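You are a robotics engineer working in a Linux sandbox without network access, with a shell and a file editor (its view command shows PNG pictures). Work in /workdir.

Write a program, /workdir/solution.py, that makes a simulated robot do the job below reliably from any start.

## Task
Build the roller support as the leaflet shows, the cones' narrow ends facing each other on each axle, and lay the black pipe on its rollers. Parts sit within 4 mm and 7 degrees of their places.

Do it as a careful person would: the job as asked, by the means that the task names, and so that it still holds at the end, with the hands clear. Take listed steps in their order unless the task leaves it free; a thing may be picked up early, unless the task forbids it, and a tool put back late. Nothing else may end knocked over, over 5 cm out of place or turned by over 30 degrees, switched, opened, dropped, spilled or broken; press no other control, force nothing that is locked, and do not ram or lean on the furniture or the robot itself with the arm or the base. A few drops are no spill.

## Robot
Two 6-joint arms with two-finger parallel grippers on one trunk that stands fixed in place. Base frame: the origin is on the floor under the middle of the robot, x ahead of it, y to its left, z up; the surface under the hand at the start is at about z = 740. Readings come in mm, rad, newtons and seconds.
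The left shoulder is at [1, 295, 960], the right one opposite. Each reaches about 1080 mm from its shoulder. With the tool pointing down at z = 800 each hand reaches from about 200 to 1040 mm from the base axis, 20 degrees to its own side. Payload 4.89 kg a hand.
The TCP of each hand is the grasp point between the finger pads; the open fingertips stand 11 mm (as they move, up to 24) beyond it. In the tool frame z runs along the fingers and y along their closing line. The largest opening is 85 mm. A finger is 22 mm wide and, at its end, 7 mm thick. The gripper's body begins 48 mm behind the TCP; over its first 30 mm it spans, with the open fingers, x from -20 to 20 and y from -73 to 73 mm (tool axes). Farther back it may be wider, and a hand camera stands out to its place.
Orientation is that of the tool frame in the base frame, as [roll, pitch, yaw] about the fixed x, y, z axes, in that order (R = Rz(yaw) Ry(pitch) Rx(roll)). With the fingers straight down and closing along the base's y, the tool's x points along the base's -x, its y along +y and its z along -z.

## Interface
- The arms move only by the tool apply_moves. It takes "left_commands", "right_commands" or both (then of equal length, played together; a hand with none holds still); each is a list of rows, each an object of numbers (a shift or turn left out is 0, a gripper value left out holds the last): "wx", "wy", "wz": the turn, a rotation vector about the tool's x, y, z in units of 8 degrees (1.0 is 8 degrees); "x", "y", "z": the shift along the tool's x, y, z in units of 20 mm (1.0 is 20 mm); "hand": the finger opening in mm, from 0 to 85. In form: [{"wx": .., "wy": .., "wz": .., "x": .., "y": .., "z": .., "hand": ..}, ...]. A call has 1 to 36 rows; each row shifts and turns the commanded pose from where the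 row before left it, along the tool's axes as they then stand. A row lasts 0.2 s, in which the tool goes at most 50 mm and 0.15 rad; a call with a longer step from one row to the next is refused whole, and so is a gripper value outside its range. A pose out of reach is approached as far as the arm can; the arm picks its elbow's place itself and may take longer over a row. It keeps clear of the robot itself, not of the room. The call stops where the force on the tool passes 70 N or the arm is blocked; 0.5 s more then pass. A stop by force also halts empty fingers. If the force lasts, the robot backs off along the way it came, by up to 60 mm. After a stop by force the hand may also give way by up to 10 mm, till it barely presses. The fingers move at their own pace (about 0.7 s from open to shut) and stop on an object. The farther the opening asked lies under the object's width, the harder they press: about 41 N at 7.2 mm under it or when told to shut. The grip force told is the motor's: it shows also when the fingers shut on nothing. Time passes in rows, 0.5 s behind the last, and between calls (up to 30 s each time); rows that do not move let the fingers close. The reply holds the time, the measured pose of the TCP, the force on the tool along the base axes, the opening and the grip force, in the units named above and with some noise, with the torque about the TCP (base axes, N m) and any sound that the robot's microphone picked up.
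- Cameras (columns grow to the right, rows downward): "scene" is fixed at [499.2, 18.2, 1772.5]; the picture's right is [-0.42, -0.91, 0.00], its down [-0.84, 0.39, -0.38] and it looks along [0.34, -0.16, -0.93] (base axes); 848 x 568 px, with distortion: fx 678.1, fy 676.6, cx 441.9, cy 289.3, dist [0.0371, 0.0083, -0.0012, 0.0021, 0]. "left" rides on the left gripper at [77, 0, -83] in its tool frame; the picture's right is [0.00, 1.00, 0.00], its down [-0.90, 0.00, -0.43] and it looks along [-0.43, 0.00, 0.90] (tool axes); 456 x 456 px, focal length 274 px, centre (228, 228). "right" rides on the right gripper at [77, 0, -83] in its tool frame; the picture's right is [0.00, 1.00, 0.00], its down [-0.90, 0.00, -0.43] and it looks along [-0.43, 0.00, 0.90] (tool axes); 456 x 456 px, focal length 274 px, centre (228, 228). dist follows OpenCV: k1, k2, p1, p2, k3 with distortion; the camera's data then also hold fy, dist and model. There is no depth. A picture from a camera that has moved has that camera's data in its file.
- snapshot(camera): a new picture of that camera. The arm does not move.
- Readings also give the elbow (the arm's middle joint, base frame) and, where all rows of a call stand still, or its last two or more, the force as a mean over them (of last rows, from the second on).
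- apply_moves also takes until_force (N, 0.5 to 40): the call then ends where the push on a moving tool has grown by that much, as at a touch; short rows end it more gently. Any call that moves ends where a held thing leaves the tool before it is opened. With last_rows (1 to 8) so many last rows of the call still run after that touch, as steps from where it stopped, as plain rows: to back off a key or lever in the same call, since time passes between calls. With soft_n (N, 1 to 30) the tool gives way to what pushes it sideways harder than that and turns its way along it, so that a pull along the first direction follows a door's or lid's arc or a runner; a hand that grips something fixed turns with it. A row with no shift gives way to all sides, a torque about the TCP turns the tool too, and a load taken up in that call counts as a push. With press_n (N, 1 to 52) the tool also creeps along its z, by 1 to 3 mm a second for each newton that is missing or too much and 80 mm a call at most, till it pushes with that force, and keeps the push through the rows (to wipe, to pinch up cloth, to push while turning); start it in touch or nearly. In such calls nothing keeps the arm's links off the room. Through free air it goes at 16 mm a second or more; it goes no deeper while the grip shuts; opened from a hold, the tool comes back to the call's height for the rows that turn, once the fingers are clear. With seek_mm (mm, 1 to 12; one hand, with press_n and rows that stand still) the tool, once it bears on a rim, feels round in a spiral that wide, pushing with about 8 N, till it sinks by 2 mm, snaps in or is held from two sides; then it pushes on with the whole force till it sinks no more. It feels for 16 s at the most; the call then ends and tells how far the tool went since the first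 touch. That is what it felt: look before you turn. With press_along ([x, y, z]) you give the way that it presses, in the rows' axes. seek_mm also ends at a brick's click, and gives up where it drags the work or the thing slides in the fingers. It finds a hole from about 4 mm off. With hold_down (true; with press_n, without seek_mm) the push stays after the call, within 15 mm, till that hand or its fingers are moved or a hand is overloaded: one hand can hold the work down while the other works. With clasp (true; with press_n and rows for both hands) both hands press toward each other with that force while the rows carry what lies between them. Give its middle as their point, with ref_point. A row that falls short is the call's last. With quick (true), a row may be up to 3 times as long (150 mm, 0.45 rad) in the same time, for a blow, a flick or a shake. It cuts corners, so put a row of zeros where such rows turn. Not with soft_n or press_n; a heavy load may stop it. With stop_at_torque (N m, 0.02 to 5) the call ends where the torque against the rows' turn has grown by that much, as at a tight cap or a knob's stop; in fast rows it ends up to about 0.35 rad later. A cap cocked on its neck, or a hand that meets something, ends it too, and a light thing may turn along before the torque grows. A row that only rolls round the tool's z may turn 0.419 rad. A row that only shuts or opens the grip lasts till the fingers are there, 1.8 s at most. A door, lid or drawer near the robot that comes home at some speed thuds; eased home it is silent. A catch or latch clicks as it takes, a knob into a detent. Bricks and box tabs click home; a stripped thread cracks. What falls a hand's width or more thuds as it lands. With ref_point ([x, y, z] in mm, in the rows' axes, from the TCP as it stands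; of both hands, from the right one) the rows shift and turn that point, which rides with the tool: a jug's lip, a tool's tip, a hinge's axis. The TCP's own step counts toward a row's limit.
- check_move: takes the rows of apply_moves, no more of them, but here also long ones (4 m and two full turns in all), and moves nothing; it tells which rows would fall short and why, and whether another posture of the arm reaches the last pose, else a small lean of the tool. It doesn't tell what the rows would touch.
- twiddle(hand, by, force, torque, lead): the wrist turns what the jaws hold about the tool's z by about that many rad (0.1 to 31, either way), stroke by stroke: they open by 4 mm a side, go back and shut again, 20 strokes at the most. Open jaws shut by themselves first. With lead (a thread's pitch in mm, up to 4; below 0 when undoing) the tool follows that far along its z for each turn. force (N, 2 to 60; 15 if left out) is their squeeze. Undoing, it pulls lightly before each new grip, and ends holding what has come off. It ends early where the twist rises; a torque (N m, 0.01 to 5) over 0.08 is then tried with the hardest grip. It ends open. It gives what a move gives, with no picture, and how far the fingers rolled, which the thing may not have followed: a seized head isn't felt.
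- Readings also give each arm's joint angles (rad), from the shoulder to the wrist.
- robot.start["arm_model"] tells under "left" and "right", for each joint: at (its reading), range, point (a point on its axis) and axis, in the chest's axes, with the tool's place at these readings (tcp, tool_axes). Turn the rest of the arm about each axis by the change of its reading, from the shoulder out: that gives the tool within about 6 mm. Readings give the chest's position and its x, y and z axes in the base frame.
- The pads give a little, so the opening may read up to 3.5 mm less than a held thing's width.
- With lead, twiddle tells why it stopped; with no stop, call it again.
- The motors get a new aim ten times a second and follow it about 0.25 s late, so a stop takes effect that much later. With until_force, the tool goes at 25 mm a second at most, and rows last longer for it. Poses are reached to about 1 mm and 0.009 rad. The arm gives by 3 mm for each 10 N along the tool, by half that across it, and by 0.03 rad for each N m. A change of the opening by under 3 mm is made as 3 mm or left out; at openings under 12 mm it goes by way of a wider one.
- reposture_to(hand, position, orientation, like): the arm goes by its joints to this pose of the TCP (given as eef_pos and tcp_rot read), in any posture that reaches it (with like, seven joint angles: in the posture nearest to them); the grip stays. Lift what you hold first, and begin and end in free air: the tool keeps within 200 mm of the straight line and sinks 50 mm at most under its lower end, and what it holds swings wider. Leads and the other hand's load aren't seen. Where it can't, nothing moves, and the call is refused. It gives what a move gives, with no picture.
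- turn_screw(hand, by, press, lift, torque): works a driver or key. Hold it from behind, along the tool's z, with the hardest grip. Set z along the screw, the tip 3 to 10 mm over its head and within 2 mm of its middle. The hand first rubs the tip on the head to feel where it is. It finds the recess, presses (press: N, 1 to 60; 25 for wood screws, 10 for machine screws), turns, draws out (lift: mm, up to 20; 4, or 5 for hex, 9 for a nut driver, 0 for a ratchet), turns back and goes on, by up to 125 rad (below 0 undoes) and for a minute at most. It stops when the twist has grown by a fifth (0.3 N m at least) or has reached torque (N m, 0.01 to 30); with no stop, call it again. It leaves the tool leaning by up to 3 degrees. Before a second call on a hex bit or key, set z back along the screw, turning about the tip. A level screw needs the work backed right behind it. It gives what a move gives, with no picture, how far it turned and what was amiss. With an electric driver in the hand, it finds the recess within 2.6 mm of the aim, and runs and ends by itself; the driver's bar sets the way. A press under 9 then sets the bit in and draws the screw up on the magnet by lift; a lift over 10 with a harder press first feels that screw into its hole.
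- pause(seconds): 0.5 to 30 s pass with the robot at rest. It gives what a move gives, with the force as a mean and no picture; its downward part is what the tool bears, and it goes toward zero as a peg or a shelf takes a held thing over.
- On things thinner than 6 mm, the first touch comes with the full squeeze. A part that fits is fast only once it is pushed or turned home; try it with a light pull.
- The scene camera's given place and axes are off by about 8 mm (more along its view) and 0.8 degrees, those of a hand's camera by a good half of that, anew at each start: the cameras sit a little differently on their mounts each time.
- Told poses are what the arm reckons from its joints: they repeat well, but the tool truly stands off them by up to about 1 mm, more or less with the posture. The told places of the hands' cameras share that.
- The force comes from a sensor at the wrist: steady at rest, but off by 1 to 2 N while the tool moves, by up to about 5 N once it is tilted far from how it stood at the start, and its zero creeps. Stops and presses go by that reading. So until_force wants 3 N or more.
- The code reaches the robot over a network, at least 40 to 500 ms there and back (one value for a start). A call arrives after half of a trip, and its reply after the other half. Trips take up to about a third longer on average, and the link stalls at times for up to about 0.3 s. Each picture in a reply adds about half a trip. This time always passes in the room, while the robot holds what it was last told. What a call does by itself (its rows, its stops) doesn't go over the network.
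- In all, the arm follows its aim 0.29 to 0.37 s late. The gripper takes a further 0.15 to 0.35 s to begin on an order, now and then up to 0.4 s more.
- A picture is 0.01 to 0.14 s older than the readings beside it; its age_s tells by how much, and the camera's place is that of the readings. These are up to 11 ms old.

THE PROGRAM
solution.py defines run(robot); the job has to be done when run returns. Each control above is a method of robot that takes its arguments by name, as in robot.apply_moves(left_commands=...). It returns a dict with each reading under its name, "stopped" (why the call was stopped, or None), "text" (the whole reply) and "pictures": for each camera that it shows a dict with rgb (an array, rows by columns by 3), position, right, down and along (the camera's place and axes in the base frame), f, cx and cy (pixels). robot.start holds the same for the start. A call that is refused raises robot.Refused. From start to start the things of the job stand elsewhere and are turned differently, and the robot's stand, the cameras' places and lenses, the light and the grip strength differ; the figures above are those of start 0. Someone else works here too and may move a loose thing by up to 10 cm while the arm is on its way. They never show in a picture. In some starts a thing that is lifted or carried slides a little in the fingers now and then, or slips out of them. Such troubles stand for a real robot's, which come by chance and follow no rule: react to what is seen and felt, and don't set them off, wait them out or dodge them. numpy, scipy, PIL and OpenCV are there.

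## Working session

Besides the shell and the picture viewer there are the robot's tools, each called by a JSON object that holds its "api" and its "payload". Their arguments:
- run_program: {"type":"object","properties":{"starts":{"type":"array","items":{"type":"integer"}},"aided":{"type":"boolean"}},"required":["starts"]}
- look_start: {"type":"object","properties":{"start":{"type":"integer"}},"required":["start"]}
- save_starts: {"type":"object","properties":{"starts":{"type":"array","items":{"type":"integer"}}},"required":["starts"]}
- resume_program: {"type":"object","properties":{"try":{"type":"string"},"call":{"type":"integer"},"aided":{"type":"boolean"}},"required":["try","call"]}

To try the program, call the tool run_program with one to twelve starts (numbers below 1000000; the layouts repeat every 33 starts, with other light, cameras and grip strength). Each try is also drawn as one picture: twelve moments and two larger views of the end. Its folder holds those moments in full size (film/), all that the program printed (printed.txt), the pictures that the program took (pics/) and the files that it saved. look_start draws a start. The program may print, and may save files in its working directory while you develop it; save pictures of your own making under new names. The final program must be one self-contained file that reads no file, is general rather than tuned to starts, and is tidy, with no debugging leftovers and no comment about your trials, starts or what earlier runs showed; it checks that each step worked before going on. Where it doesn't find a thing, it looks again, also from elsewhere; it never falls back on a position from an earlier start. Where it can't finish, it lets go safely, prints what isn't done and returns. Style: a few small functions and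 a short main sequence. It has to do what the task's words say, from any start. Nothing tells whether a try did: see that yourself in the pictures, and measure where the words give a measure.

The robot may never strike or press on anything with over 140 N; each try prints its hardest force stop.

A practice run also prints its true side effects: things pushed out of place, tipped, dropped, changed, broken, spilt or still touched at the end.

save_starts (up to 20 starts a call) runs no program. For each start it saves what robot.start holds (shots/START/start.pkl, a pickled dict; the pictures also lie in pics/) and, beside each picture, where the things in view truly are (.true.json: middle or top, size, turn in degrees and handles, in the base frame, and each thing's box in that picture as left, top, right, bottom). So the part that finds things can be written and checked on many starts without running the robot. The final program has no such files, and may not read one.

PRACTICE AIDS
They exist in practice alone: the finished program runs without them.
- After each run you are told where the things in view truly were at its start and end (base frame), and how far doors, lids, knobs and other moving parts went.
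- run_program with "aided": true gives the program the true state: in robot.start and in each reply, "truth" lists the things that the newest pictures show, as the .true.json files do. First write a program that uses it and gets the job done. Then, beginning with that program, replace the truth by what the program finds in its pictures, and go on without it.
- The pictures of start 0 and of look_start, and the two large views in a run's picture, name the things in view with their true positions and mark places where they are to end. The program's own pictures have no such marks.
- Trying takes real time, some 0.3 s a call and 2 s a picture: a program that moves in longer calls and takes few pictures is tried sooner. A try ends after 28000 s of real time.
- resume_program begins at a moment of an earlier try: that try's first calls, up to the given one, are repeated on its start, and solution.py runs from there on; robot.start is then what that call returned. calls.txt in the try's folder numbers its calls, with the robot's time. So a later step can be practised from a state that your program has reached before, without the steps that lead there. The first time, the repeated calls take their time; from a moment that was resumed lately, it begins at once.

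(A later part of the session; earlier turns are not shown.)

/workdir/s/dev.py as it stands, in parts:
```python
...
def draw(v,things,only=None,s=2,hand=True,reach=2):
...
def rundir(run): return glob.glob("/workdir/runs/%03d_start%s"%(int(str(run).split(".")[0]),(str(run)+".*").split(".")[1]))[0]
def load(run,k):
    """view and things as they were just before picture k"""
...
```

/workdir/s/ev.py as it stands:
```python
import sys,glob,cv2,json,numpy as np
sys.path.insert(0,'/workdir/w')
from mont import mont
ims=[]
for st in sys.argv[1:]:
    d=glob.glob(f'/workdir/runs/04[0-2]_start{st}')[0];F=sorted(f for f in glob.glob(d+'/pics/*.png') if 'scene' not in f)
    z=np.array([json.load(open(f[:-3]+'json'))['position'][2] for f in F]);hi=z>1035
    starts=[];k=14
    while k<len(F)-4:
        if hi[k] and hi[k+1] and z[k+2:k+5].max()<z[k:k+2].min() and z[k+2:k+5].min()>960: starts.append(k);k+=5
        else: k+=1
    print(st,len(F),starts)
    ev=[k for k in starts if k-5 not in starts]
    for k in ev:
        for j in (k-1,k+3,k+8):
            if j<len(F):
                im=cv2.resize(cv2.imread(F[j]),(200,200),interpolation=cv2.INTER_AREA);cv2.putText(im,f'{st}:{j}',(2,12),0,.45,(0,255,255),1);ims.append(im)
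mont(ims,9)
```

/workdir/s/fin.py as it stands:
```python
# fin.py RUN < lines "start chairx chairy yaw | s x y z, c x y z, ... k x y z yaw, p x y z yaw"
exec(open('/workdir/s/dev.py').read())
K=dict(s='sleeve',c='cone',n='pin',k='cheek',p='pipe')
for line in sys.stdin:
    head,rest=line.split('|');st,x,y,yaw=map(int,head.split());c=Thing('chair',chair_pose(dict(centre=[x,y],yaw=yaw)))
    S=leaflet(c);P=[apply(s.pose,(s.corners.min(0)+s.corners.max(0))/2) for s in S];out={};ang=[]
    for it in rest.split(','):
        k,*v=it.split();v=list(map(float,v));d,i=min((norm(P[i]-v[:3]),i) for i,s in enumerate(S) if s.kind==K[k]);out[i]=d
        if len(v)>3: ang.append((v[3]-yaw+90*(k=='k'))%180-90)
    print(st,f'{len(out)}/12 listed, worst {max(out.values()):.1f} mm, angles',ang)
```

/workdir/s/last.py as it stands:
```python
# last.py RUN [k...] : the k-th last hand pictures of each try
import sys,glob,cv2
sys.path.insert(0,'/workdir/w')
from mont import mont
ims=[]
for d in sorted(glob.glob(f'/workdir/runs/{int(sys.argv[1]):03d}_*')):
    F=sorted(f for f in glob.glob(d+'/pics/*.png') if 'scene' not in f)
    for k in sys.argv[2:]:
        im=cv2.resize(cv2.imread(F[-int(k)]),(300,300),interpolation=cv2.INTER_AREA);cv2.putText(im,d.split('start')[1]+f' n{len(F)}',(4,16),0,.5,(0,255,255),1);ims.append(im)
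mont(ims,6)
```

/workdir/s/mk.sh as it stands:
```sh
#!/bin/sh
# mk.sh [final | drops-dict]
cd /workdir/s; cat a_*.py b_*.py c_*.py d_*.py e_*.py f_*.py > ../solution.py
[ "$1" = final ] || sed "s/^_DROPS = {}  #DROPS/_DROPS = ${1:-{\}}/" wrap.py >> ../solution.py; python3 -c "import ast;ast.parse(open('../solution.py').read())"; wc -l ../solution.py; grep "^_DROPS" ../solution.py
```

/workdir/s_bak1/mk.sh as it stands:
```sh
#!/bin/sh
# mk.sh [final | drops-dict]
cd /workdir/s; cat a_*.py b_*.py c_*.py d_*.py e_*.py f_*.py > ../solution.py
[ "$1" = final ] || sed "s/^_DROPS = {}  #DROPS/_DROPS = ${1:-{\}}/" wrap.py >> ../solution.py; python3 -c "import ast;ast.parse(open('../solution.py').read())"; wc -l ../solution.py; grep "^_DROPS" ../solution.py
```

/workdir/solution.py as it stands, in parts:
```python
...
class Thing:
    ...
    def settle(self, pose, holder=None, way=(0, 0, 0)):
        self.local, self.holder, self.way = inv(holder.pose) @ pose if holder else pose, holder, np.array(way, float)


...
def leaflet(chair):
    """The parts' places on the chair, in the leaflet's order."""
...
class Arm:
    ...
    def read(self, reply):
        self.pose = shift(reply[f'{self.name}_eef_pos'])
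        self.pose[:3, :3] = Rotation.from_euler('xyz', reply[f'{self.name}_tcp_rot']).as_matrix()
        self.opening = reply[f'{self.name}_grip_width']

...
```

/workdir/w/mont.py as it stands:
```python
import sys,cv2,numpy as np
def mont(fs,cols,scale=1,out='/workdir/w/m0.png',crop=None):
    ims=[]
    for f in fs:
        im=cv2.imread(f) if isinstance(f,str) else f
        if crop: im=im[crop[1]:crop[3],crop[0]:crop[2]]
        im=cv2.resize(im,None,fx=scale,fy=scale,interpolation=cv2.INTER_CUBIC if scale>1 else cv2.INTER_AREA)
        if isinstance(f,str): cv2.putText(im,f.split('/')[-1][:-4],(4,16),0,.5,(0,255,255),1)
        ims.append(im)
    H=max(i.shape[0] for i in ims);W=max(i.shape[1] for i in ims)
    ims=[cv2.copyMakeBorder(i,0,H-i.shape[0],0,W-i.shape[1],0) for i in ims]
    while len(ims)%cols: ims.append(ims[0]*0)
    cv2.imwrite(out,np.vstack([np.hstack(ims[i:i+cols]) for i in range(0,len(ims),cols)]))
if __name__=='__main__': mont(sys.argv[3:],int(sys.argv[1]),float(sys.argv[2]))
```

View /workdir/w/m0.png

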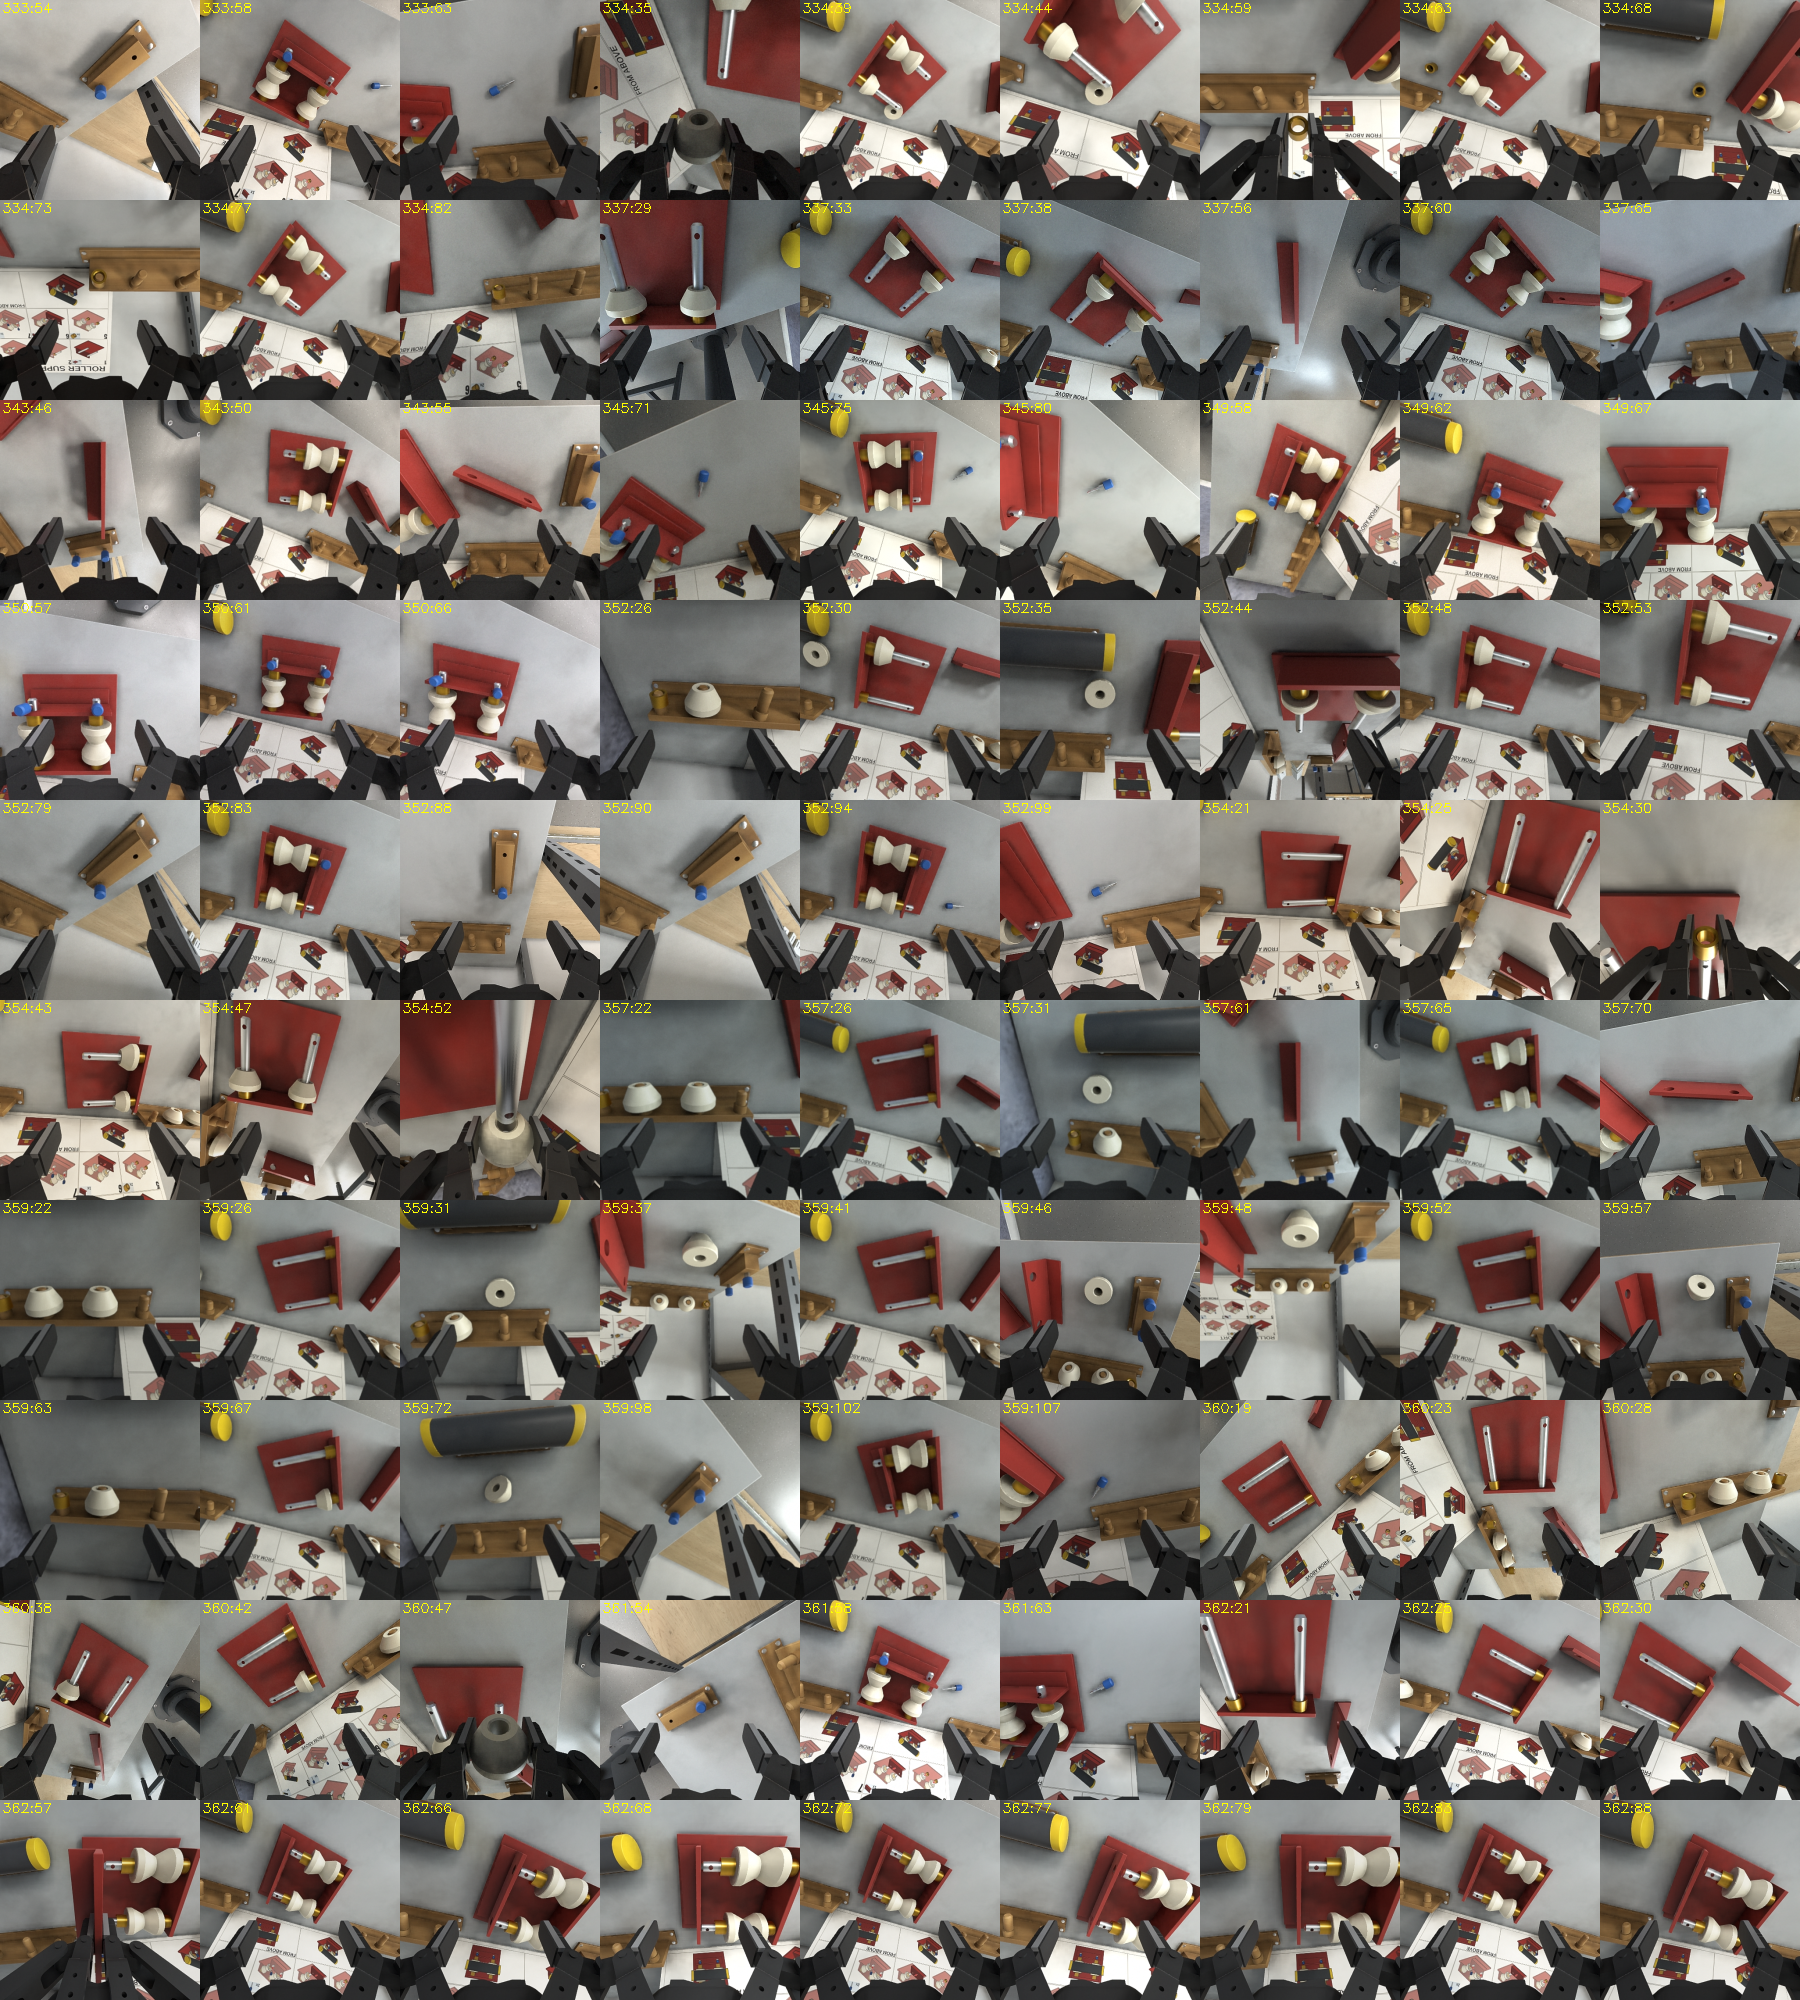

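```bash
cd /workdir/s; python3 - <<'E'
import glob
for st,k in((337,56),(343,46),(357,61),(362,57),(362,68),(362,79),(359,37),(359,48),(345,71),(352,79)):
    L=[l.split() for l in open(glob.glob(f'/workdir/runs/04[0-2]_start{st}/calls.txt')[0])];S=[i for i,l in enumerate(L) if l[3]=='snapshot']
    a,b=S[k-2],S[k-1];print(st,k,'call',L[a][0],[round(float(L[i+1][1])-float(L[i][1]),1) for i in range(a,b)])
E
./mk.sh
```

```text
337 56 call 202 [2.1, 4.4, 1.6, 1.9, 1.6, 1.9, 2.8, 0.2]
343 46 call 184 [2.1, 4.7, 1.8, 5.5, 3.2, 1.9, 2.0, 2.6, 0.3]
357 61 call 225 [2.2, 4.7, 1.7, 2.9, 1.9, 2.0, 2.7, 0.2]
362 57 call 212 [3.9, 1.8, 1.4, 4.4, 0.4]
362 68 call 237 [2.7, 4.6, 1.8, 4.1, 2.0, 2.1, 4.1, 0.4]
362 79 call 265 [3.0, 4.7, 2.0, 4.6, 1.9, 1.5, 3.9, 0.6]
359 37 call 111 [1.8, 6.6, 2.8, 4.7, 1.9, 1.6, 4.3, 0.5]
359 48 call 141 [2.5, 7.6, 2.6, 3.9, 2.2, 1.7, 4.6, 0.5]
345 71 call 328 [1.3, 4.3, 4.2, 0.1]
352 79 call 287 [1.3, 3.8, 1.7, 1.9, 1.6, 2.1, 3.7, 0.1]
1377 ../solution.py
_DROPS = {}
```

{"api": "run_program", "payload": {"starts": [362,359], "aided": true}}

```text
start 362: the program ran to its end; ended at 958 s after 316 calls; force stops 0; side effects: none; picture: runs/043_start362/film.png
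truly, at the start (base frame, mm): roller chair middle [798.0, -172.0, 774.0], turned -8.0 degrees; spacer sleeve middle [888.0, 247.0, 794.0], turned -90.0 degrees; cone roller middle [881.0, 185.0, 794.0], turned -90.0 degrees; cone roller middle [881.0, 105.0, 794.0], turned -90.0 degrees; spacer sleeve middle [888.0, 43.0, 794.0], turned -90.0 degrees; linch pin middle [690.0, 250.0, 774.0], turned -90.0 degrees; spacer sleeve middle [888.0, -323.0, 794.0], turned -90.0 degrees; cone roller middle [881.0, -385.0, 794.0], turned -90.0 degrees; cone roller middle [881.0, -465.0, 794.0], turned -90.0 degrees; spacer sleeve middle [888.0, -527.0, 794.0], turned -90.0 degrees; linch pin middle [750.0, 250.0, 774.0], turned -90.0 degrees; front cheek middle [681.0, 17.0, 769.0], turned -96.0 degrees; heating pipe middle [716.0, -410.0, 770.0], turned -180.0 degrees
truly, at the end (base frame, mm): roller chair middle [798.0, -172.0, 774.0], turned -8.0 degrees; spacer sleeve middle [746.0, -179.0, 794.0], turned -8.0 degrees; cone roller middle [749.0, -155.0, 794.0], turned 172.0 degrees; cone roller middle [849.0, -168.0, 794.0], turned 172.0 degrees; spacer sleeve middle [757.0, -101.0, 794.0], turned -8.0 degrees; linch pin middle [842.0, -213.0, 802.0], turned 127.0 degrees; spacer sleeve middle [856.0, -115.0, 794.0], turned -8.0 degrees; cone roller middle [853.0, -138.0, 794.0], turned -8.0 degrees; cone roller middle [753.0, -125.0, 794.0], turned -8.0 degrees; spacer sleeve middle [845.0, -192.0, 794.0], turned -8.0 degrees; linch pin middle [743.0, -199.0, 802.0], turned 127.0 degrees; front cheek middle [793.0, -211.0, 779.0], turned -7.0 degrees; heating pipe middle [802.0, -147.0, 835.0], turned -88.0 degrees

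start 359: the program ran to its end; ended at 778 s after 252 calls; force stops 0; side effects: none; picture: runs/043_start359/film.png
truly, at the start (base frame, mm): roller chair middle [771.0, -185.0, 774.0], turned 29.0 degrees; spacer sleeve middle [888.0, 197.0, 794.0], turned -90.0 degrees; cone roller middle [881.0, 135.0, 794.0], turned -90.0 degrees; cone roller middle [881.0, 55.0, 794.0], turned -90.0 degrees; spacer sleeve middle [888.0, -7.0, 794.0], turned -90.0 degrees; linch pin middle [690.0, 200.0, 774.0], turned -90.0 degrees; spacer sleeve middle [888.0, -373.0, 794.0], turned -90.0 degrees; cone roller middle [881.0, -435.0, 794.0], turned -90.0 degrees; cone roller middle [881.0, -515.0, 794.0], turned -90.0 degrees; spacer sleeve middle [888.0, -577.0, 794.0], turned -90.0 degrees; linch pin middle [750.0, 200.0, 774.0], turned -90.0 degrees; front cheek middle [713.0, 14.0, 769.0], turned 175.0 degrees; heating pipe middle [716.0, -460.0, 770.0], turned -180.0 degrees
truly, at the end (base frame, mm): roller chair middle [771.0, -184.0, 774.0], turned 29.0 degrees; spacer sleeve middle [733.0, -220.0, 794.0], turned 29.0 degrees; cone roller middle [722.0, -199.0, 794.0], turned -151.0 degrees; cone roller middle [809.0, -151.0, 794.0], turned -151.0 degrees; spacer sleeve middle [696.0, -151.0, 794.0], turned 29.0 degrees; linch pin middle [831.0, -191.0, 802.0], turned 164.0 degrees; spacer sleeve middle [783.0, -103.0, 794.0], turned 29.0 degrees; cone roller middle [795.0, -125.0, 794.0], turned 29.0 degrees; cone roller middle [707.0, -172.0, 794.0], turned 29.0 degrees; spacer sleeve middle [821.0, -172.0, 794.0], turned 29.0 degrees; linch pin middle [744.0, -239.0, 802.0], turned 164.0 degrees; front cheek middle [789.0, -219.0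, 779.0], turned 29.0 degrees; heating pipe middle [759.0, -161.0, 835.0], turned -61.0 degrees
```

```bash
cd /workdir/s; cp ../final_v1.py ../solution.py; python3 chk.py 43
```

```text
== 043_start359 OK  1.0 1.1 1.5 1.1 1.4 1.1 1.3 1.2 1.8/0 0.9/3 0.3/6 1.0/0 

== 043_start362 OK  1.2 1.2 1.1 1.7 1.0 1.7 1.2 1.6 1.4/1 0.9/5 0.9/6 1.1/10 
  85.0 sleeve R1.9 SLIP Xtake [p19 sleeve 0.67 e1 t180/180] [p22 sleeve 0.82 e1 t180/180] 
  402.3 cone R2.3 SLIP Xapproach [p47 cone 0.95 e1 t119/61] [p50 cone 0.95 e1 t119/61] 
```

```bash
cd /workdir/s; python3 - <<'E'
exec(open('dev.py').read())
k=len(glob.glob(rundir('43.362')+'/v_*.pkl'))-1;v,T=load('43.362',k);c=[t for t in T if t.kind=='chair'][0];p=[t for t in T if t.kind=='pipe'][0]
p.settle(leaflet(c)[-1].pose,c);mont([draw(v,T,only=[p],s=1.5,hand=False)],1)
print([t for t in v.d['truth'] if 'pipe' in t['name']])
E
grep "pipe" ../runs/043_start362/log.txt | tail -1 | cut -c1-200
printf 'def run(robot):\n    print(robot.start["stopped"], robot.start["right_grip_width"], robot.start["left_grip_width"])\n' > ../solution.py
```

```text
[{'name': 'heating pipe', 'centre': [802.0, -147.0, 835.0], 'size': [48.0, 48.0, 200.0], 'yaw': -88.0, 'tilt': 90, 'foot_top_z': [811.0, 859.0]}]
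 952.2 c314   see p82 pipe 0.88[0.5 -0.6 0 0 0 -0.2] 0.89[0.5 -0.7 0 0 0 -0.2] -> err[0.3 0.7 0] tilt90/90 
```

View /workdir/w/m0.png

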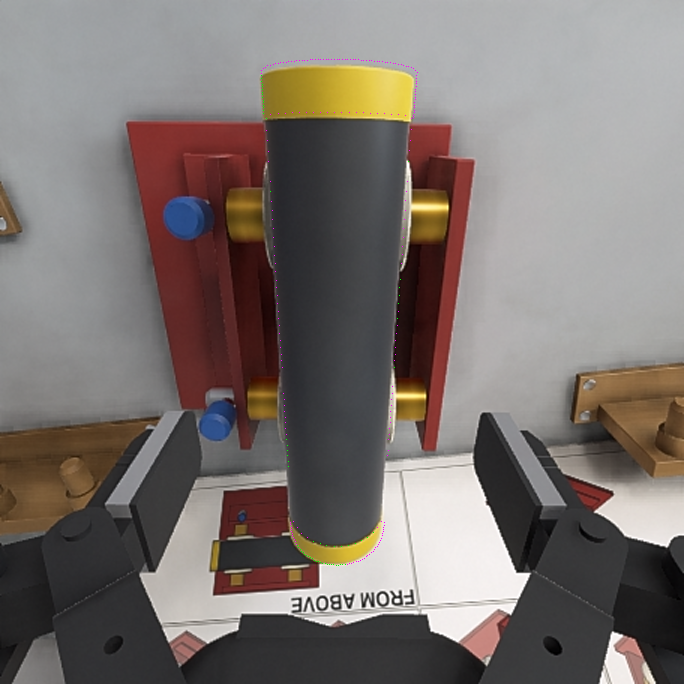

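{"api": "resume_program", "payload": {"try": "042_start362", "call": 241}}

```text
start 362: the program ran to its end; ended at 759 s after 0 calls; force stops 0; side effects: none; picture: runs/044_start362/film.png
truly, at the start (base frame, mm): roller chair middle [798.0, -172.0, 774.0], turned -8.0 degrees; spacer sleeve middle [888.0, 247.0, 794.0], turned -90.0 degrees; cone roller middle [881.0, 185.0, 794.0], turned -90.0 degrees; cone roller middle [881.0, 105.0, 794.0], turned -90.0 degrees; spacer sleeve middle [888.0, 43.0, 794.0], turned -90.0 degrees; linch pin middle [690.0, 250.0, 774.0], turned -90.0 degrees; spacer sleeve middle [888.0, -323.0, 794.0], turned -90.0 degrees; cone roller middle [881.0, -385.0, 794.0], turned -90.0 degrees; cone roller middle [881.0, -465.0, 794.0], turned -90.0 degrees; spacer sleeve middle [888.0, -527.0, 794.0], turned -90.0 degrees; linch pin middle [750.0, 250.0, 774.0], turned -90.0 degrees; front cheek middle [681.0, 17.0, 769.0], turned -96.0 degrees; heating pipe middle [716.0, -410.0, 770.0], turned -180.0 degrees
truly, at the end (base frame, mm): roller chair middle [798.0, -172.0, 774.0], turned -8.0 degrees; spacer sleeve middle [746.0, -179.0, 794.0], turned -8.0 degrees; cone roller middle [749.0, -155.0, 794.0], turned 172.0 degrees; cone roller middle [849.0, -168.0, 794.0], turned 172.0 degrees; spacer sleeve middle [757.0, -101.0, 794.0], turned -8.0 degrees; linch pin middle [690.0, 250.0, 774.0], turned -90.0 degrees; spacer sleeve middle [856.0, -115.0, 794.0], turned -8.0 degrees; cone roller middle [853.0, -138.0, 794.0], turned -8.0 degrees; cone roller middle [753.0, -125.0, 794.0], turned -8.0 degrees; spacer sleeve middle [845.0, -192.0, 794.0], turned -8.0 degrees; linch pin middle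 [750.0, 250.0, 774.0], turned -90.0 degrees; front cheek middle [790.0, -243.0, 779.0], turned -7.0 degrees; heating pipe middle [716.0, -410.0, 770.0], turned -180.0 degrees; leaflet middle [1042.0, -118.0, 873.0], turned -90.0 degrees
stopped in row 17 (right hand): the held thing left the tool; the commanded pose is now the measured one 0.0 85.1
```

```bash
cd /workdir; cp final_v1.py solution.py; cat runs/044_*/printed.txt; wc -l solution.py
```

```text
stopped in row 17 (right hand): the held thing left the tool; the commanded pose is now the measured one 0.0 85.1
1282 solution.py
```

{"api": "run_program", "payload": {"starts": [7001,18234,40517,90210,123456,250007,377719,512345,700104,987654]}}

```text
start 7001: the program ran to its end; ended at 684 s after 255 calls; force stops 0; side effects: none; picture: runs/045_start7001/film.png
truly, at the start (base frame, mm): roller chair middle [817.0, -172.0, 774.0], turned -97.0 degrees; spacer sleeve middle [888.0, 247.0, 794.0], turned -90.0 degrees; cone roller middle [881.0, 185.0, 794.0], turned -90.0 degrees; cone roller middle [881.0, 105.0, 794.0], turned -90.0 degrees; spacer sleeve middle [888.0, 43.0, 794.0], turned -90.0 degrees; linch pin middle [690.0, 250.0, 774.0], turned -90.0 degrees; spacer sleeve middle [888.0, -323.0, 794.0], turned -90.0 degrees; cone roller middle [881.0, -385.0, 794.0], turned -90.0 degrees; cone roller middle [881.0, -465.0, 794.0], turned -90.0 degrees; spacer sleeve middle [888.0, -527.0, 794.0], turned -90.0 degrees; linch pin middle [750.0, 250.0, 774.0], turned -90.0 degrees; front cheek middle [647.0, -41.0, 769.0], turned -96.0 degrees; heating pipe middle [716.0, -410.0, 770.0], turned -180.0 degrees
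truly, at the end (base frame, mm): roller chair middle [817.0, -172.0, 774.0], turned -97.0 degrees; spacer sleeve middle [810.0, -121.0, 794.0], turned -97.0 degrees; cone roller middle [834.0, -124.0, 794.0], turned 83.0 degrees; cone roller middle [822.0, -223.0, 794.0], turned 83.0 degrees; spacer sleeve middle [888.0, -131.0, 794.0], turned -97.0 degrees; linch pin middle [776.0, -217.0, 802.0], turned 23.0 degrees; spacer sleeve middle [875.0, -230.0, 794.0], turned -97.0 degrees; cone roller middle [852.0, -227.0, 794.0], turned -97.0 degrees; cone roller middle [864.0, -128.0, 794.0], turned -97.0 degrees; spacer sleeve middle [798.0, -220.0, 794.0], turned -97.0 degrees; linch pin middle [789.0, -118.0, 802.0], turned -97.0 degrees; front cheek middle [778.0, -168.0, 779.0], turned -97.0 degrees; heating pipe middle [843.0, -175.0, 835.0], turned -8.0 degrees

start 18234: the program ran to its end; ended at 704 s after 261 calls; force stops 0; side effects: none; picture: runs/045_start18234/film.png
truly, at the start (base frame, mm): roller chair middle [784.0, -225.0, 774.0], turned 87.0 degrees; spacer sleeve middle [888.0, 197.0, 794.0], turned -90.0 degrees; cone roller middle [881.0, 135.0, 794.0], turned -90.0 degrees; cone roller middle [881.0, 55.0, 794.0], turned -90.0 degrees; spacer sleeve middle [888.0, -7.0, 794.0], turned -90.0 degrees; linch pin middle [690.0, 200.0, 774.0], turned -90.0 degrees; spacer sleeve middle [888.0, -373.0, 794.0], turned -90.0 degrees; cone roller middle [881.0, -435.0, 794.0], turned -90.0 degrees; cone roller middle [881.0, -515.0, 794.0], turned -90.0 degrees; spacer sleeve middle [888.0, -577.0, 794.0], turned -90.0 degrees; linch pin middle [750.0, 200.0, 774.0], turned -90.0 degrees; front cheek middle [717.0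, 23.0, 769.0], turned 96.0 degrees; heating pipe middle [716.0, -460.0, 770.0], turned -180.0 degrees
truly, at the end (base frame, mm): roller chair middle [784.0, -225.0, 774.0], turned 87.0 degrees; spacer sleeve middle [795.0, -275.0, 794.0], turned 87.0 degrees; cone roller middle [771.0, -274.0, 794.0], turned -93.0 degrees; cone roller middle [776.0, -174.0, 794.0], turned -94.0 degrees; spacer sleeve middle [716.0, -271.0, 794.0], turned 87.0 degrees; linch pin middle [823.0, -176.0, 802.0], turned -139.0 degrees; spacer sleeve middle [723.0, -171.0, 794.0], turned 87.0 degrees; cone roller middle [747.0, -172.0, 794.0], turned 87.0 degrees; cone roller middle [740.0, -272.0, 794.0], turned 87.0 degrees; spacer sleeve middle [800.0, -175.0, 794.0], turned 86.0 degrees; linch pin middle [816.0, -277.0, 802.0], turned -139.0 degrees; front cheek middle [823.0, -226.0, 779.0], turned 87.0 degrees; heating pipe middle [759.0, -223.0, 835.0], turned -3.0 degrees

start 40517: the program ran to its end; ended at 790 s after 274 calls; force stops 0; side effects: none; picture: runs/045_start40517/film.png
truly, at the start (base frame, mm): roller chair middle [831.0, -121.0, 774.0], turned -2.0 degrees; spacer sleeve middle [888.0, 297.0, 794.0], turned -90.0 degrees; cone roller middle [881.0, 235.0, 794.0], turned -90.0 degrees; cone roller middle [881.0, 155.0, 794.0], turned -90.0 degrees; spacer sleeve middle [888.0, 93.0, 794.0], turned -90.0 degrees; linch pin middle [690.0, 300.0, 774.0], turned -90.0 degrees; spacer sleeve middle [888.0, -273.0, 794.0], turned -90.0 degrees; cone roller middle [881.0, -335.0, 794.0], turned -90.0 degrees; cone roller middle [881.0, -415.0, 794.0], turned -90.0 degrees; spacer sleeve middle [888.0, -477.0, 794.0], turned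 -90.0 degrees; linch pin middle [750.0, 300.0, 774.0], turned -90.0 degrees; front cheek middle [672.0, -142.0, 769.0], turned 72.0 degrees; heating pipe middle [716.0, -360.0, 770.0], turned -180.0 degrees
truly, at the end (base frame, mm): roller chair middle [831.0, -121.0, 774.0], turned -2.0 degrees; spacer sleeve middle [780.0, -132.0, 794.0], turned -2.0 degrees; cone roller middle [781.0, -108.0, 794.0], turned 178.0 degrees; cone roller middle [881.0, -111.0, 794.0], turned 178.0 degrees; spacer sleeve middle [783.0, -54.0, 794.0], turned -2.0 degrees; linch pin middle [879.0, -158.0, 802.0], turned -47.0 degrees; spacer sleeve middle [883.0, -57.0, 794.0], turned -2.0 degrees; cone roller middle [882.0, -81.0, 794.0], turned -2.0 degrees; cone roller middle [782.0, -78.0, 794.0], turned -2.0 degrees; spacer sleeve middle [880.0, -135.0, 794.0], turned -2.0 degrees; linch pin middle [779.0, -154.0, 802.0], turned 178.0 degrees; front cheek middle [829.0, -160.0, 779.0], turned -2.0 degrees; heating pipe middle [832.0, -95.0, 835.0], turned -93.0 degrees

start 90210: the program ran to its end; ended at 704 s after 258 calls; force stops 0; side effects: none; picture: runs/045_start90210/film.png
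truly, at the start (base frame, mm): roller chair middle [797.0, -209.0, 774.0], turned -115.0 degrees; spacer sleeve middle [938.0, 197.0, 794.0], turned -90.0 degrees; cone roller middle [932.0, 135.0, 794.0], turned -90.0 degrees; cone roller middle [932.0, 55.0, 794.0], turned -90.0 degrees; spacer sleeve middle [937.0, -7.0, 794.0], turned -90.0 degrees; linch pin middle [740.0, 200.0, 774.0], turned -90.0 degrees; spacer sleeve middle [937.0, -373.0, 794.0], turned -90.0 degrees; cone roller middle [931.0, -435.0, 794.0], turned -90.0 degrees; cone roller middle [931.0, -515.0, 794.0], turned -90.0 degrees; spacer sleeve middle [937.0, -577.0, 794.0], turned -90.0 degrees; linch pin middle [800.0, 200.0, 774.0], turned -90.0 degrees; front cheek middle [774.0, -12.0, 769.0], turned 26.0 degrees; heating pipe middle [765.0, -460.0, 770.0], turned -180.0 degrees
truly, at the end (base frame, mm): roller chair middle [797.0, -209.0, 774.0], turned -115.0 degrees; spacer sleeve middle [807.0, -158.0, 794.0], turned -115.0 degrees; cone roller middle [828.0, -168.0, 794.0], turned 65.0 degrees; cone roller middle [786.0, -259.0, 794.0], turned 65.0 degrees; linch pin middle [745.0, -240.0, 802.0], turned 20.0 degrees; cone roller middle [813.0, -272.0, 794.0], turned -115.0 degrees; cone roller middle [856.0, -181.0, 794.0], turned -115.0 degrees; spacer sleeve middle [764.0, -248.0, 794.0], turned -115.0 degrees; linch pin middle [788.0, -149.0, 802.0], turned -116.0 degrees; front cheek middle [761.0, -193.0, 779.0], turned -115.0 degrees; heating pipe middle [821.0, -220.0, 835.0], turned -26.0 degrees

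start 123456: the program ran to its end; ended at 664 s after 252 calls; force stops 0; side effects: none; picture: runs/045_start123456/film.png
truly, at the start (base frame, mm): roller chair middle [790.0, -149.0, 774.0], turned -102.0 degrees; spacer sleeve middle [888.0, 197.0, 794.0], turned -90.0 degrees; cone roller middle [882.0, 135.0, 794.0], turned -90.0 degrees; cone roller middle [882.0, 55.0, 794.0], turned -90.0 degrees; spacer sleeve middle [887.0, -7.0, 794.0], turned -90.0 degrees; linch pin middle [690.0, 200.0, 774.0], turned -90.0 degrees; spacer sleeve middle [887.0, -373.0, 794.0], turned -90.0 degrees; cone roller middle [881.0, -435.0, 794.0], turned -90.0 degrees; cone roller middle [881.0, -515.0, 794.0], turned -90.0 degrees; spacer sleeve middle [887.0, -577.0, 794.0], turned -90.0 degrees; linch pin middle [750.0, 200.0, 774.0], turned -90.0 degrees; front cheek middle [711.0, 51.0, 769.0], turned 148.0 degrees; heating pipe middle [715.0, -460.0, 770.0], turned -180.0 degrees
truly, at the end (base frame, mm): roller chair middle [790.0, -149.0, 774.0], turned -102.0 degrees; spacer sleeve middle [788.0, -98.0, 794.0], turned -102.0 degrees; cone roller middle [811.0, -103.0, 794.0], turned 78.0 degrees; cone roller middle [790.0, -200.0, 794.0], turned 78.0 degrees; spacer sleeve middle [864.0, -114.0, 794.0], turned -102.0 degrees; linch pin middle [745.0, -191.0, 802.0], turned 78.0 degrees; spacer sleeve middle [843.0, -212.0, 794.0], turned -102.0 degrees; cone roller middle [820.0, -207.0, 794.0], turned -102.0 degrees; spacer sleeve middle [767.0, -195.0, 794.0], turned -102.0 degrees; linch pin middle [766.0, -93.0, 802.0], turned 33.0 degrees; front cheek middle [752.0, -141.0, 779.0], turned -102.0 degrees; heating pipe middle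 [816.0, -155.0, 835.0], turned -12.0 degrees

start 250007: the program ran to its end; ended at 748 s after 276 calls; force stops 0; side effects: none; picture: runs/045_start250007/film.png
truly, at the start (base frame, mm): roller chair middle [798.0, -172.0, 774.0], turned -8.0 degrees; spacer sleeve middle [888.0, 247.0, 794.0], turned -90.0 degrees; cone roller middle [881.0, 185.0, 794.0], turned -90.0 degrees; cone roller middle [881.0, 105.0, 794.0], turned -90.0 degrees; spacer sleeve middle [888.0, 43.0, 794.0], turned -90.0 degrees; linch pin middle [690.0, 250.0, 774.0], turned -90.0 degrees; spacer sleeve middle [888.0, -323.0, 794.0], turned -90.0 degrees; cone roller middle [881.0, -385.0, 794.0], turned -90.0 degrees; cone roller middle [881.0, -465.0, 794.0], turned -90.0 degrees; spacer sleeve middle [888.0, -527.0, 794.0], turned -90.0 degrees; linch pin middle [750.0, 250.0, 774.0], turned -90.0 degrees; front cheek middle [681.0, 17.0, 769.0], turned -96.0 degrees; heating pipe middle [716.0, -410.0, 770.0], turned -180.0 degrees
truly, at the end (base frame, mm): roller chair middle [798.0, -172.0, 774.0], turned -8.0 degrees; spacer sleeve middle [746.0, -179.0, 794.0], turned -8.0 degrees; cone roller middle [749.0, -155.0, 794.0], turned 172.0 degrees; cone roller middle [848.0, -168.0, 794.0], turned 172.0 degrees; spacer sleeve middle [757.0, -101.0, 794.0], turned -8.0 degrees; linch pin middle [842.0, -213.0, 802.0], turned 127.0 degrees; spacer sleeve middle [856.0, -115.0, 794.0], turned -8.0 degrees; cone roller middle [852.0, -138.0, 794.0], turned -8.0 degrees; cone roller middle [753.0, -125.0, 794.0], turned -8.0 degrees; spacer sleeve middle [845.0, -192.0, 794.0], turned -8.0 degrees; linch pin middle [744.0, -199.0, 802.0],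 turned 128.0 degrees; front cheek middle [793.0, -211.0, 779.0], turned -8.0 degrees; heating pipe middle [802.0, -147.0, 835.0], turned -98.0 degrees

start 377719: the program ran to its end; ended at 857 s after 309 calls; force stops 0; side effects: none; picture: runs/045_start377719/film.png
truly, at the start (base frame, mm): roller chair middle [740.0, 22.0, 774.0], turned -174.0 degrees; spacer sleeve middle [888.0, 247.0, 794.0], turned -90.0 degrees; cone roller middle [882.0, 185.0, 794.0], turned -90.0 degrees; cone roller middle [882.0, 105.0, 794.0], turned -90.0 degrees; spacer sleeve middle [888.0, 43.0, 794.0], turned -90.0 degrees; linch pin middle [690.0, 250.0, 774.0], turned -90.0 degrees; spacer sleeve middle [887.0, -323.0, 794.0], turned -90.0 degrees; cone roller middle [881.0, -385.0, 794.0], turned -90.0 degrees; cone roller middle [881.0, -465.0, 794.0], turned -90.0 degrees; spacer sleeve middle [887.0, -527.0, 794.0], turned -90.0 degrees; linch pin middle [750.0, 250.0, 774.0], turned -90.0 degrees; front cheek middle [705.0, 171.0, 769.0], turned -6.0 degrees; heating pipe middle [715.0, -410.0, 770.0], turned -180.0 degrees; spray bottle middle [821.0, 480.0, 1232.0], turned -80.0 degrees
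truly, at the end (base frame, mm): roller chair middle [740.0, 22.0, 774.0], turned -174.0 degrees; spacer sleeve middle [789.0, 41.0, 794.0], turned -174.0 degrees; cone roller middle [791.0, 17.0, 794.0], turned 6.0 degrees; cone roller middle [692.0, 6.0, 794.0], turned -174.0 degrees; spacer sleeve middle [797.0, -37.0, 794.0], turned -174.0 degrees; linch pin middle [687.0, 51.0, 802.0], turned 141.0 degrees; spacer sleeve middle [697.0, -48.0, 794.0], turned -174.0 degrees; cone roller middle [695.0, -24.0, 794.0], turned -174.0 degrees; cone roller middle [794.0, -13.0, 794.0], turned -174.0 degrees; spacer sleeve middle [689.0, 30.0, 794.0], turned -174.0 degrees; linch pin middle [787.0, 62.0, 802.0], turned 6.0 degrees; front cheek middle [737.0, 62.0, 779.0], turned -174.0 degrees; heating pipe middle [743.0, -4.0, 835.0], turned -85.0 degrees

start 512345: the program ran to its end; ended at 729 s after 257 calls; force stops 0; side effects: none; picture: runs/045_start512345/film.png
truly, at the start (base frame, mm): roller chair middle [789.0, -195.0, 774.0], turned -81.0 degrees; spacer sleeve middle [888.0, 197.0, 794.0], turned -90.0 degrees; cone roller middle [882.0, 135.0, 794.0], turned -90.0 degrees; cone roller middle [882.0, 55.0, 794.0], turned -90.0 degrees; spacer sleeve middle [887.0, -7.0, 794.0], turned -90.0 degrees; linch pin middle [690.0, 200.0, 774.0], turned -90.0 degrees; spacer sleeve middle [887.0, -373.0, 794.0], turned -90.0 degrees; cone roller middle [881.0, -435.0, 794.0], turned -90.0 degrees; cone roller middle [881.0, -515.0, 794.0], turned -90.0 degrees; spacer sleeve middle [887.0, -577.0, 794.0], turned -90.0 degrees; linch pin middle [750.0, 200.0, 774.0], turned -90.0 degrees; front cheek middle [1013.0, 122.0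, 769.0], turned 67.0 degrees; heating pipe middle [715.0, -460.0, 770.0], turned -180.0 degrees
truly, at the end (base frame, mm): roller chair middle [789.0, -195.0, 774.0], turned -81.0 degrees; spacer sleeve middle [768.0, -147.0, 794.0], turned -81.0 degrees; cone roller middle [792.0, -144.0, 794.0], turned 99.0 degrees; cone roller middle [807.0, -242.0, 794.0], turned 99.0 degrees; spacer sleeve middle [845.0, -135.0, 794.0], turned -81.0 degrees; linch pin middle [762.0, -250.0, 802.0], turned 99.0 degrees; spacer sleeve middle [860.0, -234.0, 794.0], turned -81.0 degrees; cone roller middle [837.0, -238.0, 794.0], turned -81.0 degrees; cone roller middle [822.0, -139.0, 794.0], turned -81.0 degrees; spacer sleeve middle [783.0, -246.0, 794.0], turned -81.0 degrees; linch pin middle [746.0, -150.0, 802.0], turned 38.0 degrees; front cheek middle [750.0, -201.0, 779.0], turned -81.0 degrees; heating pipe middle [814.0, -190.0, 835.0], turned -165.0 degrees

start 700104: the program ran to its end; ended at 1046 s after 344 calls; force stops 0; side effects: none; picture: runs/045_start700104/film.png
truly, at the start (base frame, mm): roller chair middle [802.0, -170.0, 774.0], turned -155.0 degrees; spacer sleeve middle [938.0, 247.0, 794.0], turned -90.0 degrees; cone roller middle [932.0, 185.0, 794.0], turned -90.0 degrees; cone roller middle [932.0, 105.0, 794.0], turned -90.0 degrees; spacer sleeve middle [938.0, 43.0, 794.0], turned -90.0 degrees; linch pin middle [740.0, 250.0, 774.0], turned -90.0 degrees; spacer sleeve middle [937.0, -323.0, 794.0], turned -90.0 degrees; cone roller middle [931.0, -385.0, 794.0], turned -90.0 degrees; cone roller middle [931.0, -465.0, 794.0], turned -90.0 degrees; spacer sleeve middle [937.0, -527.0, 794.0], turned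 -90.0 degrees; linch pin middle [800.0, 250.0, 774.0], turned -90.0 degrees; front cheek middle [805.0, 21.0, 769.0], turned 144.0 degrees; heating pipe middle [765.0, -410.0, 770.0], turned -180.0 degrees
truly, at the end (base frame, mm): roller chair middle [802.0, -170.0, 774.0], turned -155.0 degrees; spacer sleeve middle [842.0, -137.0, 794.0], turned 25.0 degrees; cone roller middle [852.0, -159.0, 794.0], turned 25.0 degrees; cone roller middle [761.0, -201.0, 794.0], turned 25.0 degrees; spacer sleeve middle [874.0, -208.0, 794.0], turned -155.0 degrees; linch pin middle [742.0, -159.0, 802.0], turned -170.0 degrees; spacer sleeve middle [783.0, -250.0, 794.0], turned -155.0 degrees; cone roller middle [773.0, -228.0, 794.0], turned -155.0 degrees; cone roller middle [864.0, -187.0, 794.0], turned -155.0 degrees; spacer sleeve middle [751.0, -179.0, 794.0], turned -155.0 degrees; linch pin middle [833.0, -118.0, 802.0], turned -156.0 degrees; front cheek middle [785.0, -135.0, 779.0], turned -155.0 degrees; heating pipe middle [813.0, -194.0, 835.0], turned -65.0 degrees

start 987654: the program ran to its end; ended at 849 s after 281 calls; force stops 0; side effects: none; picture: runs/045_start987654/film.png
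truly, at the start (base frame, mm): roller chair middle [828.0, -170.0, 774.0], turned -12.0 degrees; spacer sleeve middle [938.0, 197.0, 794.0], turned -90.0 degrees; cone roller middle [931.0, 135.0, 794.0], turned -90.0 degrees; cone roller middle [931.0, 55.0, 794.0], turned -90.0 degrees; spacer sleeve middle [938.0, -7.0, 794.0], turned -90.0 degrees; linch pin middle [740.0, 200.0, 774.0], turned -90.0 degrees; spacer sleeve middle [938.0, -373.0, 794.0], turned -90.0 degrees; cone roller middle [931.0, -435.0, 794.0], turned -90.0 degrees; cone roller middle [931.0, -515.0, 794.0], turned -90.0 degrees; spacer sleeve middle [938.0, -577.0, 794.0], turned -90.0 degrees; linch pin middle [800.0, 200.0, 774.0], turned -90.0 degrees; front cheek middle [755.0, 79.0, 769.0], turned 114.0 degrees; heating pipe middle [766.0, -460.0, 770.0], turned -180.0 degrees
truly, at the end (base frame, mm): roller chair middle [828.0, -170.0, 774.0], turned -12.0 degrees; spacer sleeve middle [776.0, -173.0, 794.0], turned -12.0 degrees; cone roller middle [781.0, -149.0, 794.0], turned 168.0 degrees; cone roller middle [879.0, -169.0, 794.0], turned 168.0 degrees; spacer sleeve middle [792.0, -96.0, 794.0], turned -12.0 degrees; linch pin middle [870.0, -214.0, 802.0], turned 123.0 degrees; spacer sleeve middle [890.0, -116.0, 794.0], turned -12.0 degrees; cone roller middle [885.0, -140.0, 794.0], turned -12.0 degrees; cone roller middle [787.0, -120.0, 794.0], turned -12.0 degrees; spacer sleeve middle [874.0, -193.0, 794.0], turned -12.0 degrees; linch pin middle [773.0, -194.0, 802.0], turned 123.0 degrees; front cheek middle [821.0, -208.0, 779.0], turned -11.0 degrees; heating pipe middle [834.0, -145.0, 835.0], turned -99.0 degrees
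```

```bash
cd /workdir/s; cmp ../solution.py ../final_v1.py && cmp ../solution.py ../runs/045_start7001/solution.py && echo same; python3 fin.py <<'E'
7001 817 -172 -97|s 810 -121 794,c 834 -124 794,c 822 -223 794,s 888 -131 794,n 776 -217 802,s 875 -230 794,c 852 -227 794,c 864 -128 794,s 798 -220 794,n 789 -118 802,k 778 -168 779 -97,p 843 -175 835 -8
18234 784 -225 87|s 795 -275 794,c 771 -274 794,c 776 -174 794,s 716 -271 794,n 823 -176 802,s 723 -171 794,c 747 -172 794,c 740 -272 794,s 800 -175 794,n 816 -277 802,k 823 -226 779 87,p 759 -223 835 -3
40517 831 -121 -2|s 780 -132 794,c 781 -108 794,c 881 -111 794,s 783 -54 794,n 879 -158 802,s 883 -57 794,c 882 -81 794,c 782 -78 794,s 880 -135 794,n 779 -154 802,k 829 -160 779 -2,p 832 -95 835 -93
90210 797 -209 -115|s 807 -158 794,c 828 -168 794,c 786 -259 794,n 745 -240 802,c 813 -272 794,c 856 -181 794,s 764 -248 794,n 788 -149 802,k 761 -193 779 -115,p 821 -220 835 -26
123456 790 -149 -102|s 788 -98 794,c 811 -103 794,c 790 -200 794,s 864 -114 794,n 745 -191 802,s 843 -212 794,c 820 -207 794,s 767 -195 794,n 766 -93 802,k 752 -141 779 -102,p 816 -155 835 -12
250007 798 -172 -8|s 746 -179 794,c 749 -155 794,c 848 -168 794,s 757 -101 794,n 842 -213 802,s 856 -115 794,c 852 -138 794,c 753 -125 794,s 845 -192 794,n 744 -199 802,k 793 -211 779 -8,p 802 -147 835 -98
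377719 740 22 -174|s 789 41 794,c 791 17 794,c 692 6 794,s 797 -37 794,n 687 51 802,s 697 -48 794,c 695 -24 794,c 794 -13 794,s 689 30 794,n 787 62 802,k 737 62 779 -174,p 743 -4 835 -85
512345 789 -195 -81|s 768 -147 794,c 792 -144 794,c 807 -242 794,s 845 -135 794,n 762 -250 802,s 860 -234 794,c 837 -238 794,c 822 -139 794,s 783 -246 794,n 746 -150 802,k 750 -201 779 -81,p 814 -190 835 -165
700104 802 -170 -155|s 842 -137 794,c 852 -159 794,c 761 -201 794,s 874 -208 794,n 742 -159 802,s 783 -250 794,c 773 -228 794,c 864 -187 794,s 751 -179 794,n 833 -118 802,k 785 -135 779 -155,p 813 -194 835 -65
987654 828 -170 -12|s 776 -173 794,c 781 -149 794,c 879 -169 794,s 792 -96 794,n 870 -214 802,s 890 -116 794,c 885 -140 794,c 787 -120 794,s 874 -193 794,n 773 -194 802,k 821 -208 779 -11,p 834 -145 835 -99
E
cat ../runs/045_*/printed.txt; python3 last.py 45 5 1; cp ../w/m0.png ../w/m1.png; sed -i 's/04\[0-2\]_start/04[0-25]_start/' ev.py; python3 ev.py 7001 18234 40517 90210 123456 250007 377719 512345 700104 987654
```

```text
same
7001 12/12 listed, worst 1.5 mm, angles [0.0, -1.0]
18234 12/12 listed, worst 1.9 mm, angles [0.0, 0.0]
40517 12/12 listed, worst 1.4 mm, angles [0.0, -1.0]
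90210 10/12 listed, worst 1.6 mm, angles [0.0, -1.0]
123456 11/12 listed, worst 1.2 mm, angles [0.0, 0.0]
250007 12/12 listed, worst 1.7 mm, angles [0.0, 0.0]
377719 12/12 listed, worst 2.1 mm, angles [0.0, -1.0]
512345 12/12 listed, worst 1.5 mm, angles [0.0, 6.0]
700104 12/12 listed, worst 1.5 mm, angles [0.0, 0.0]
987654 12/12 listed, worst 1.6 mm, angles [1.0, 3.0]
7001 62 []
18234 67 []
40517 66 []
90210 62 []
123456 62 []
250007 66 []
377719 77 [31, 36]
512345 62 []
700104 88 [43, 54]
987654 72 [29]
```

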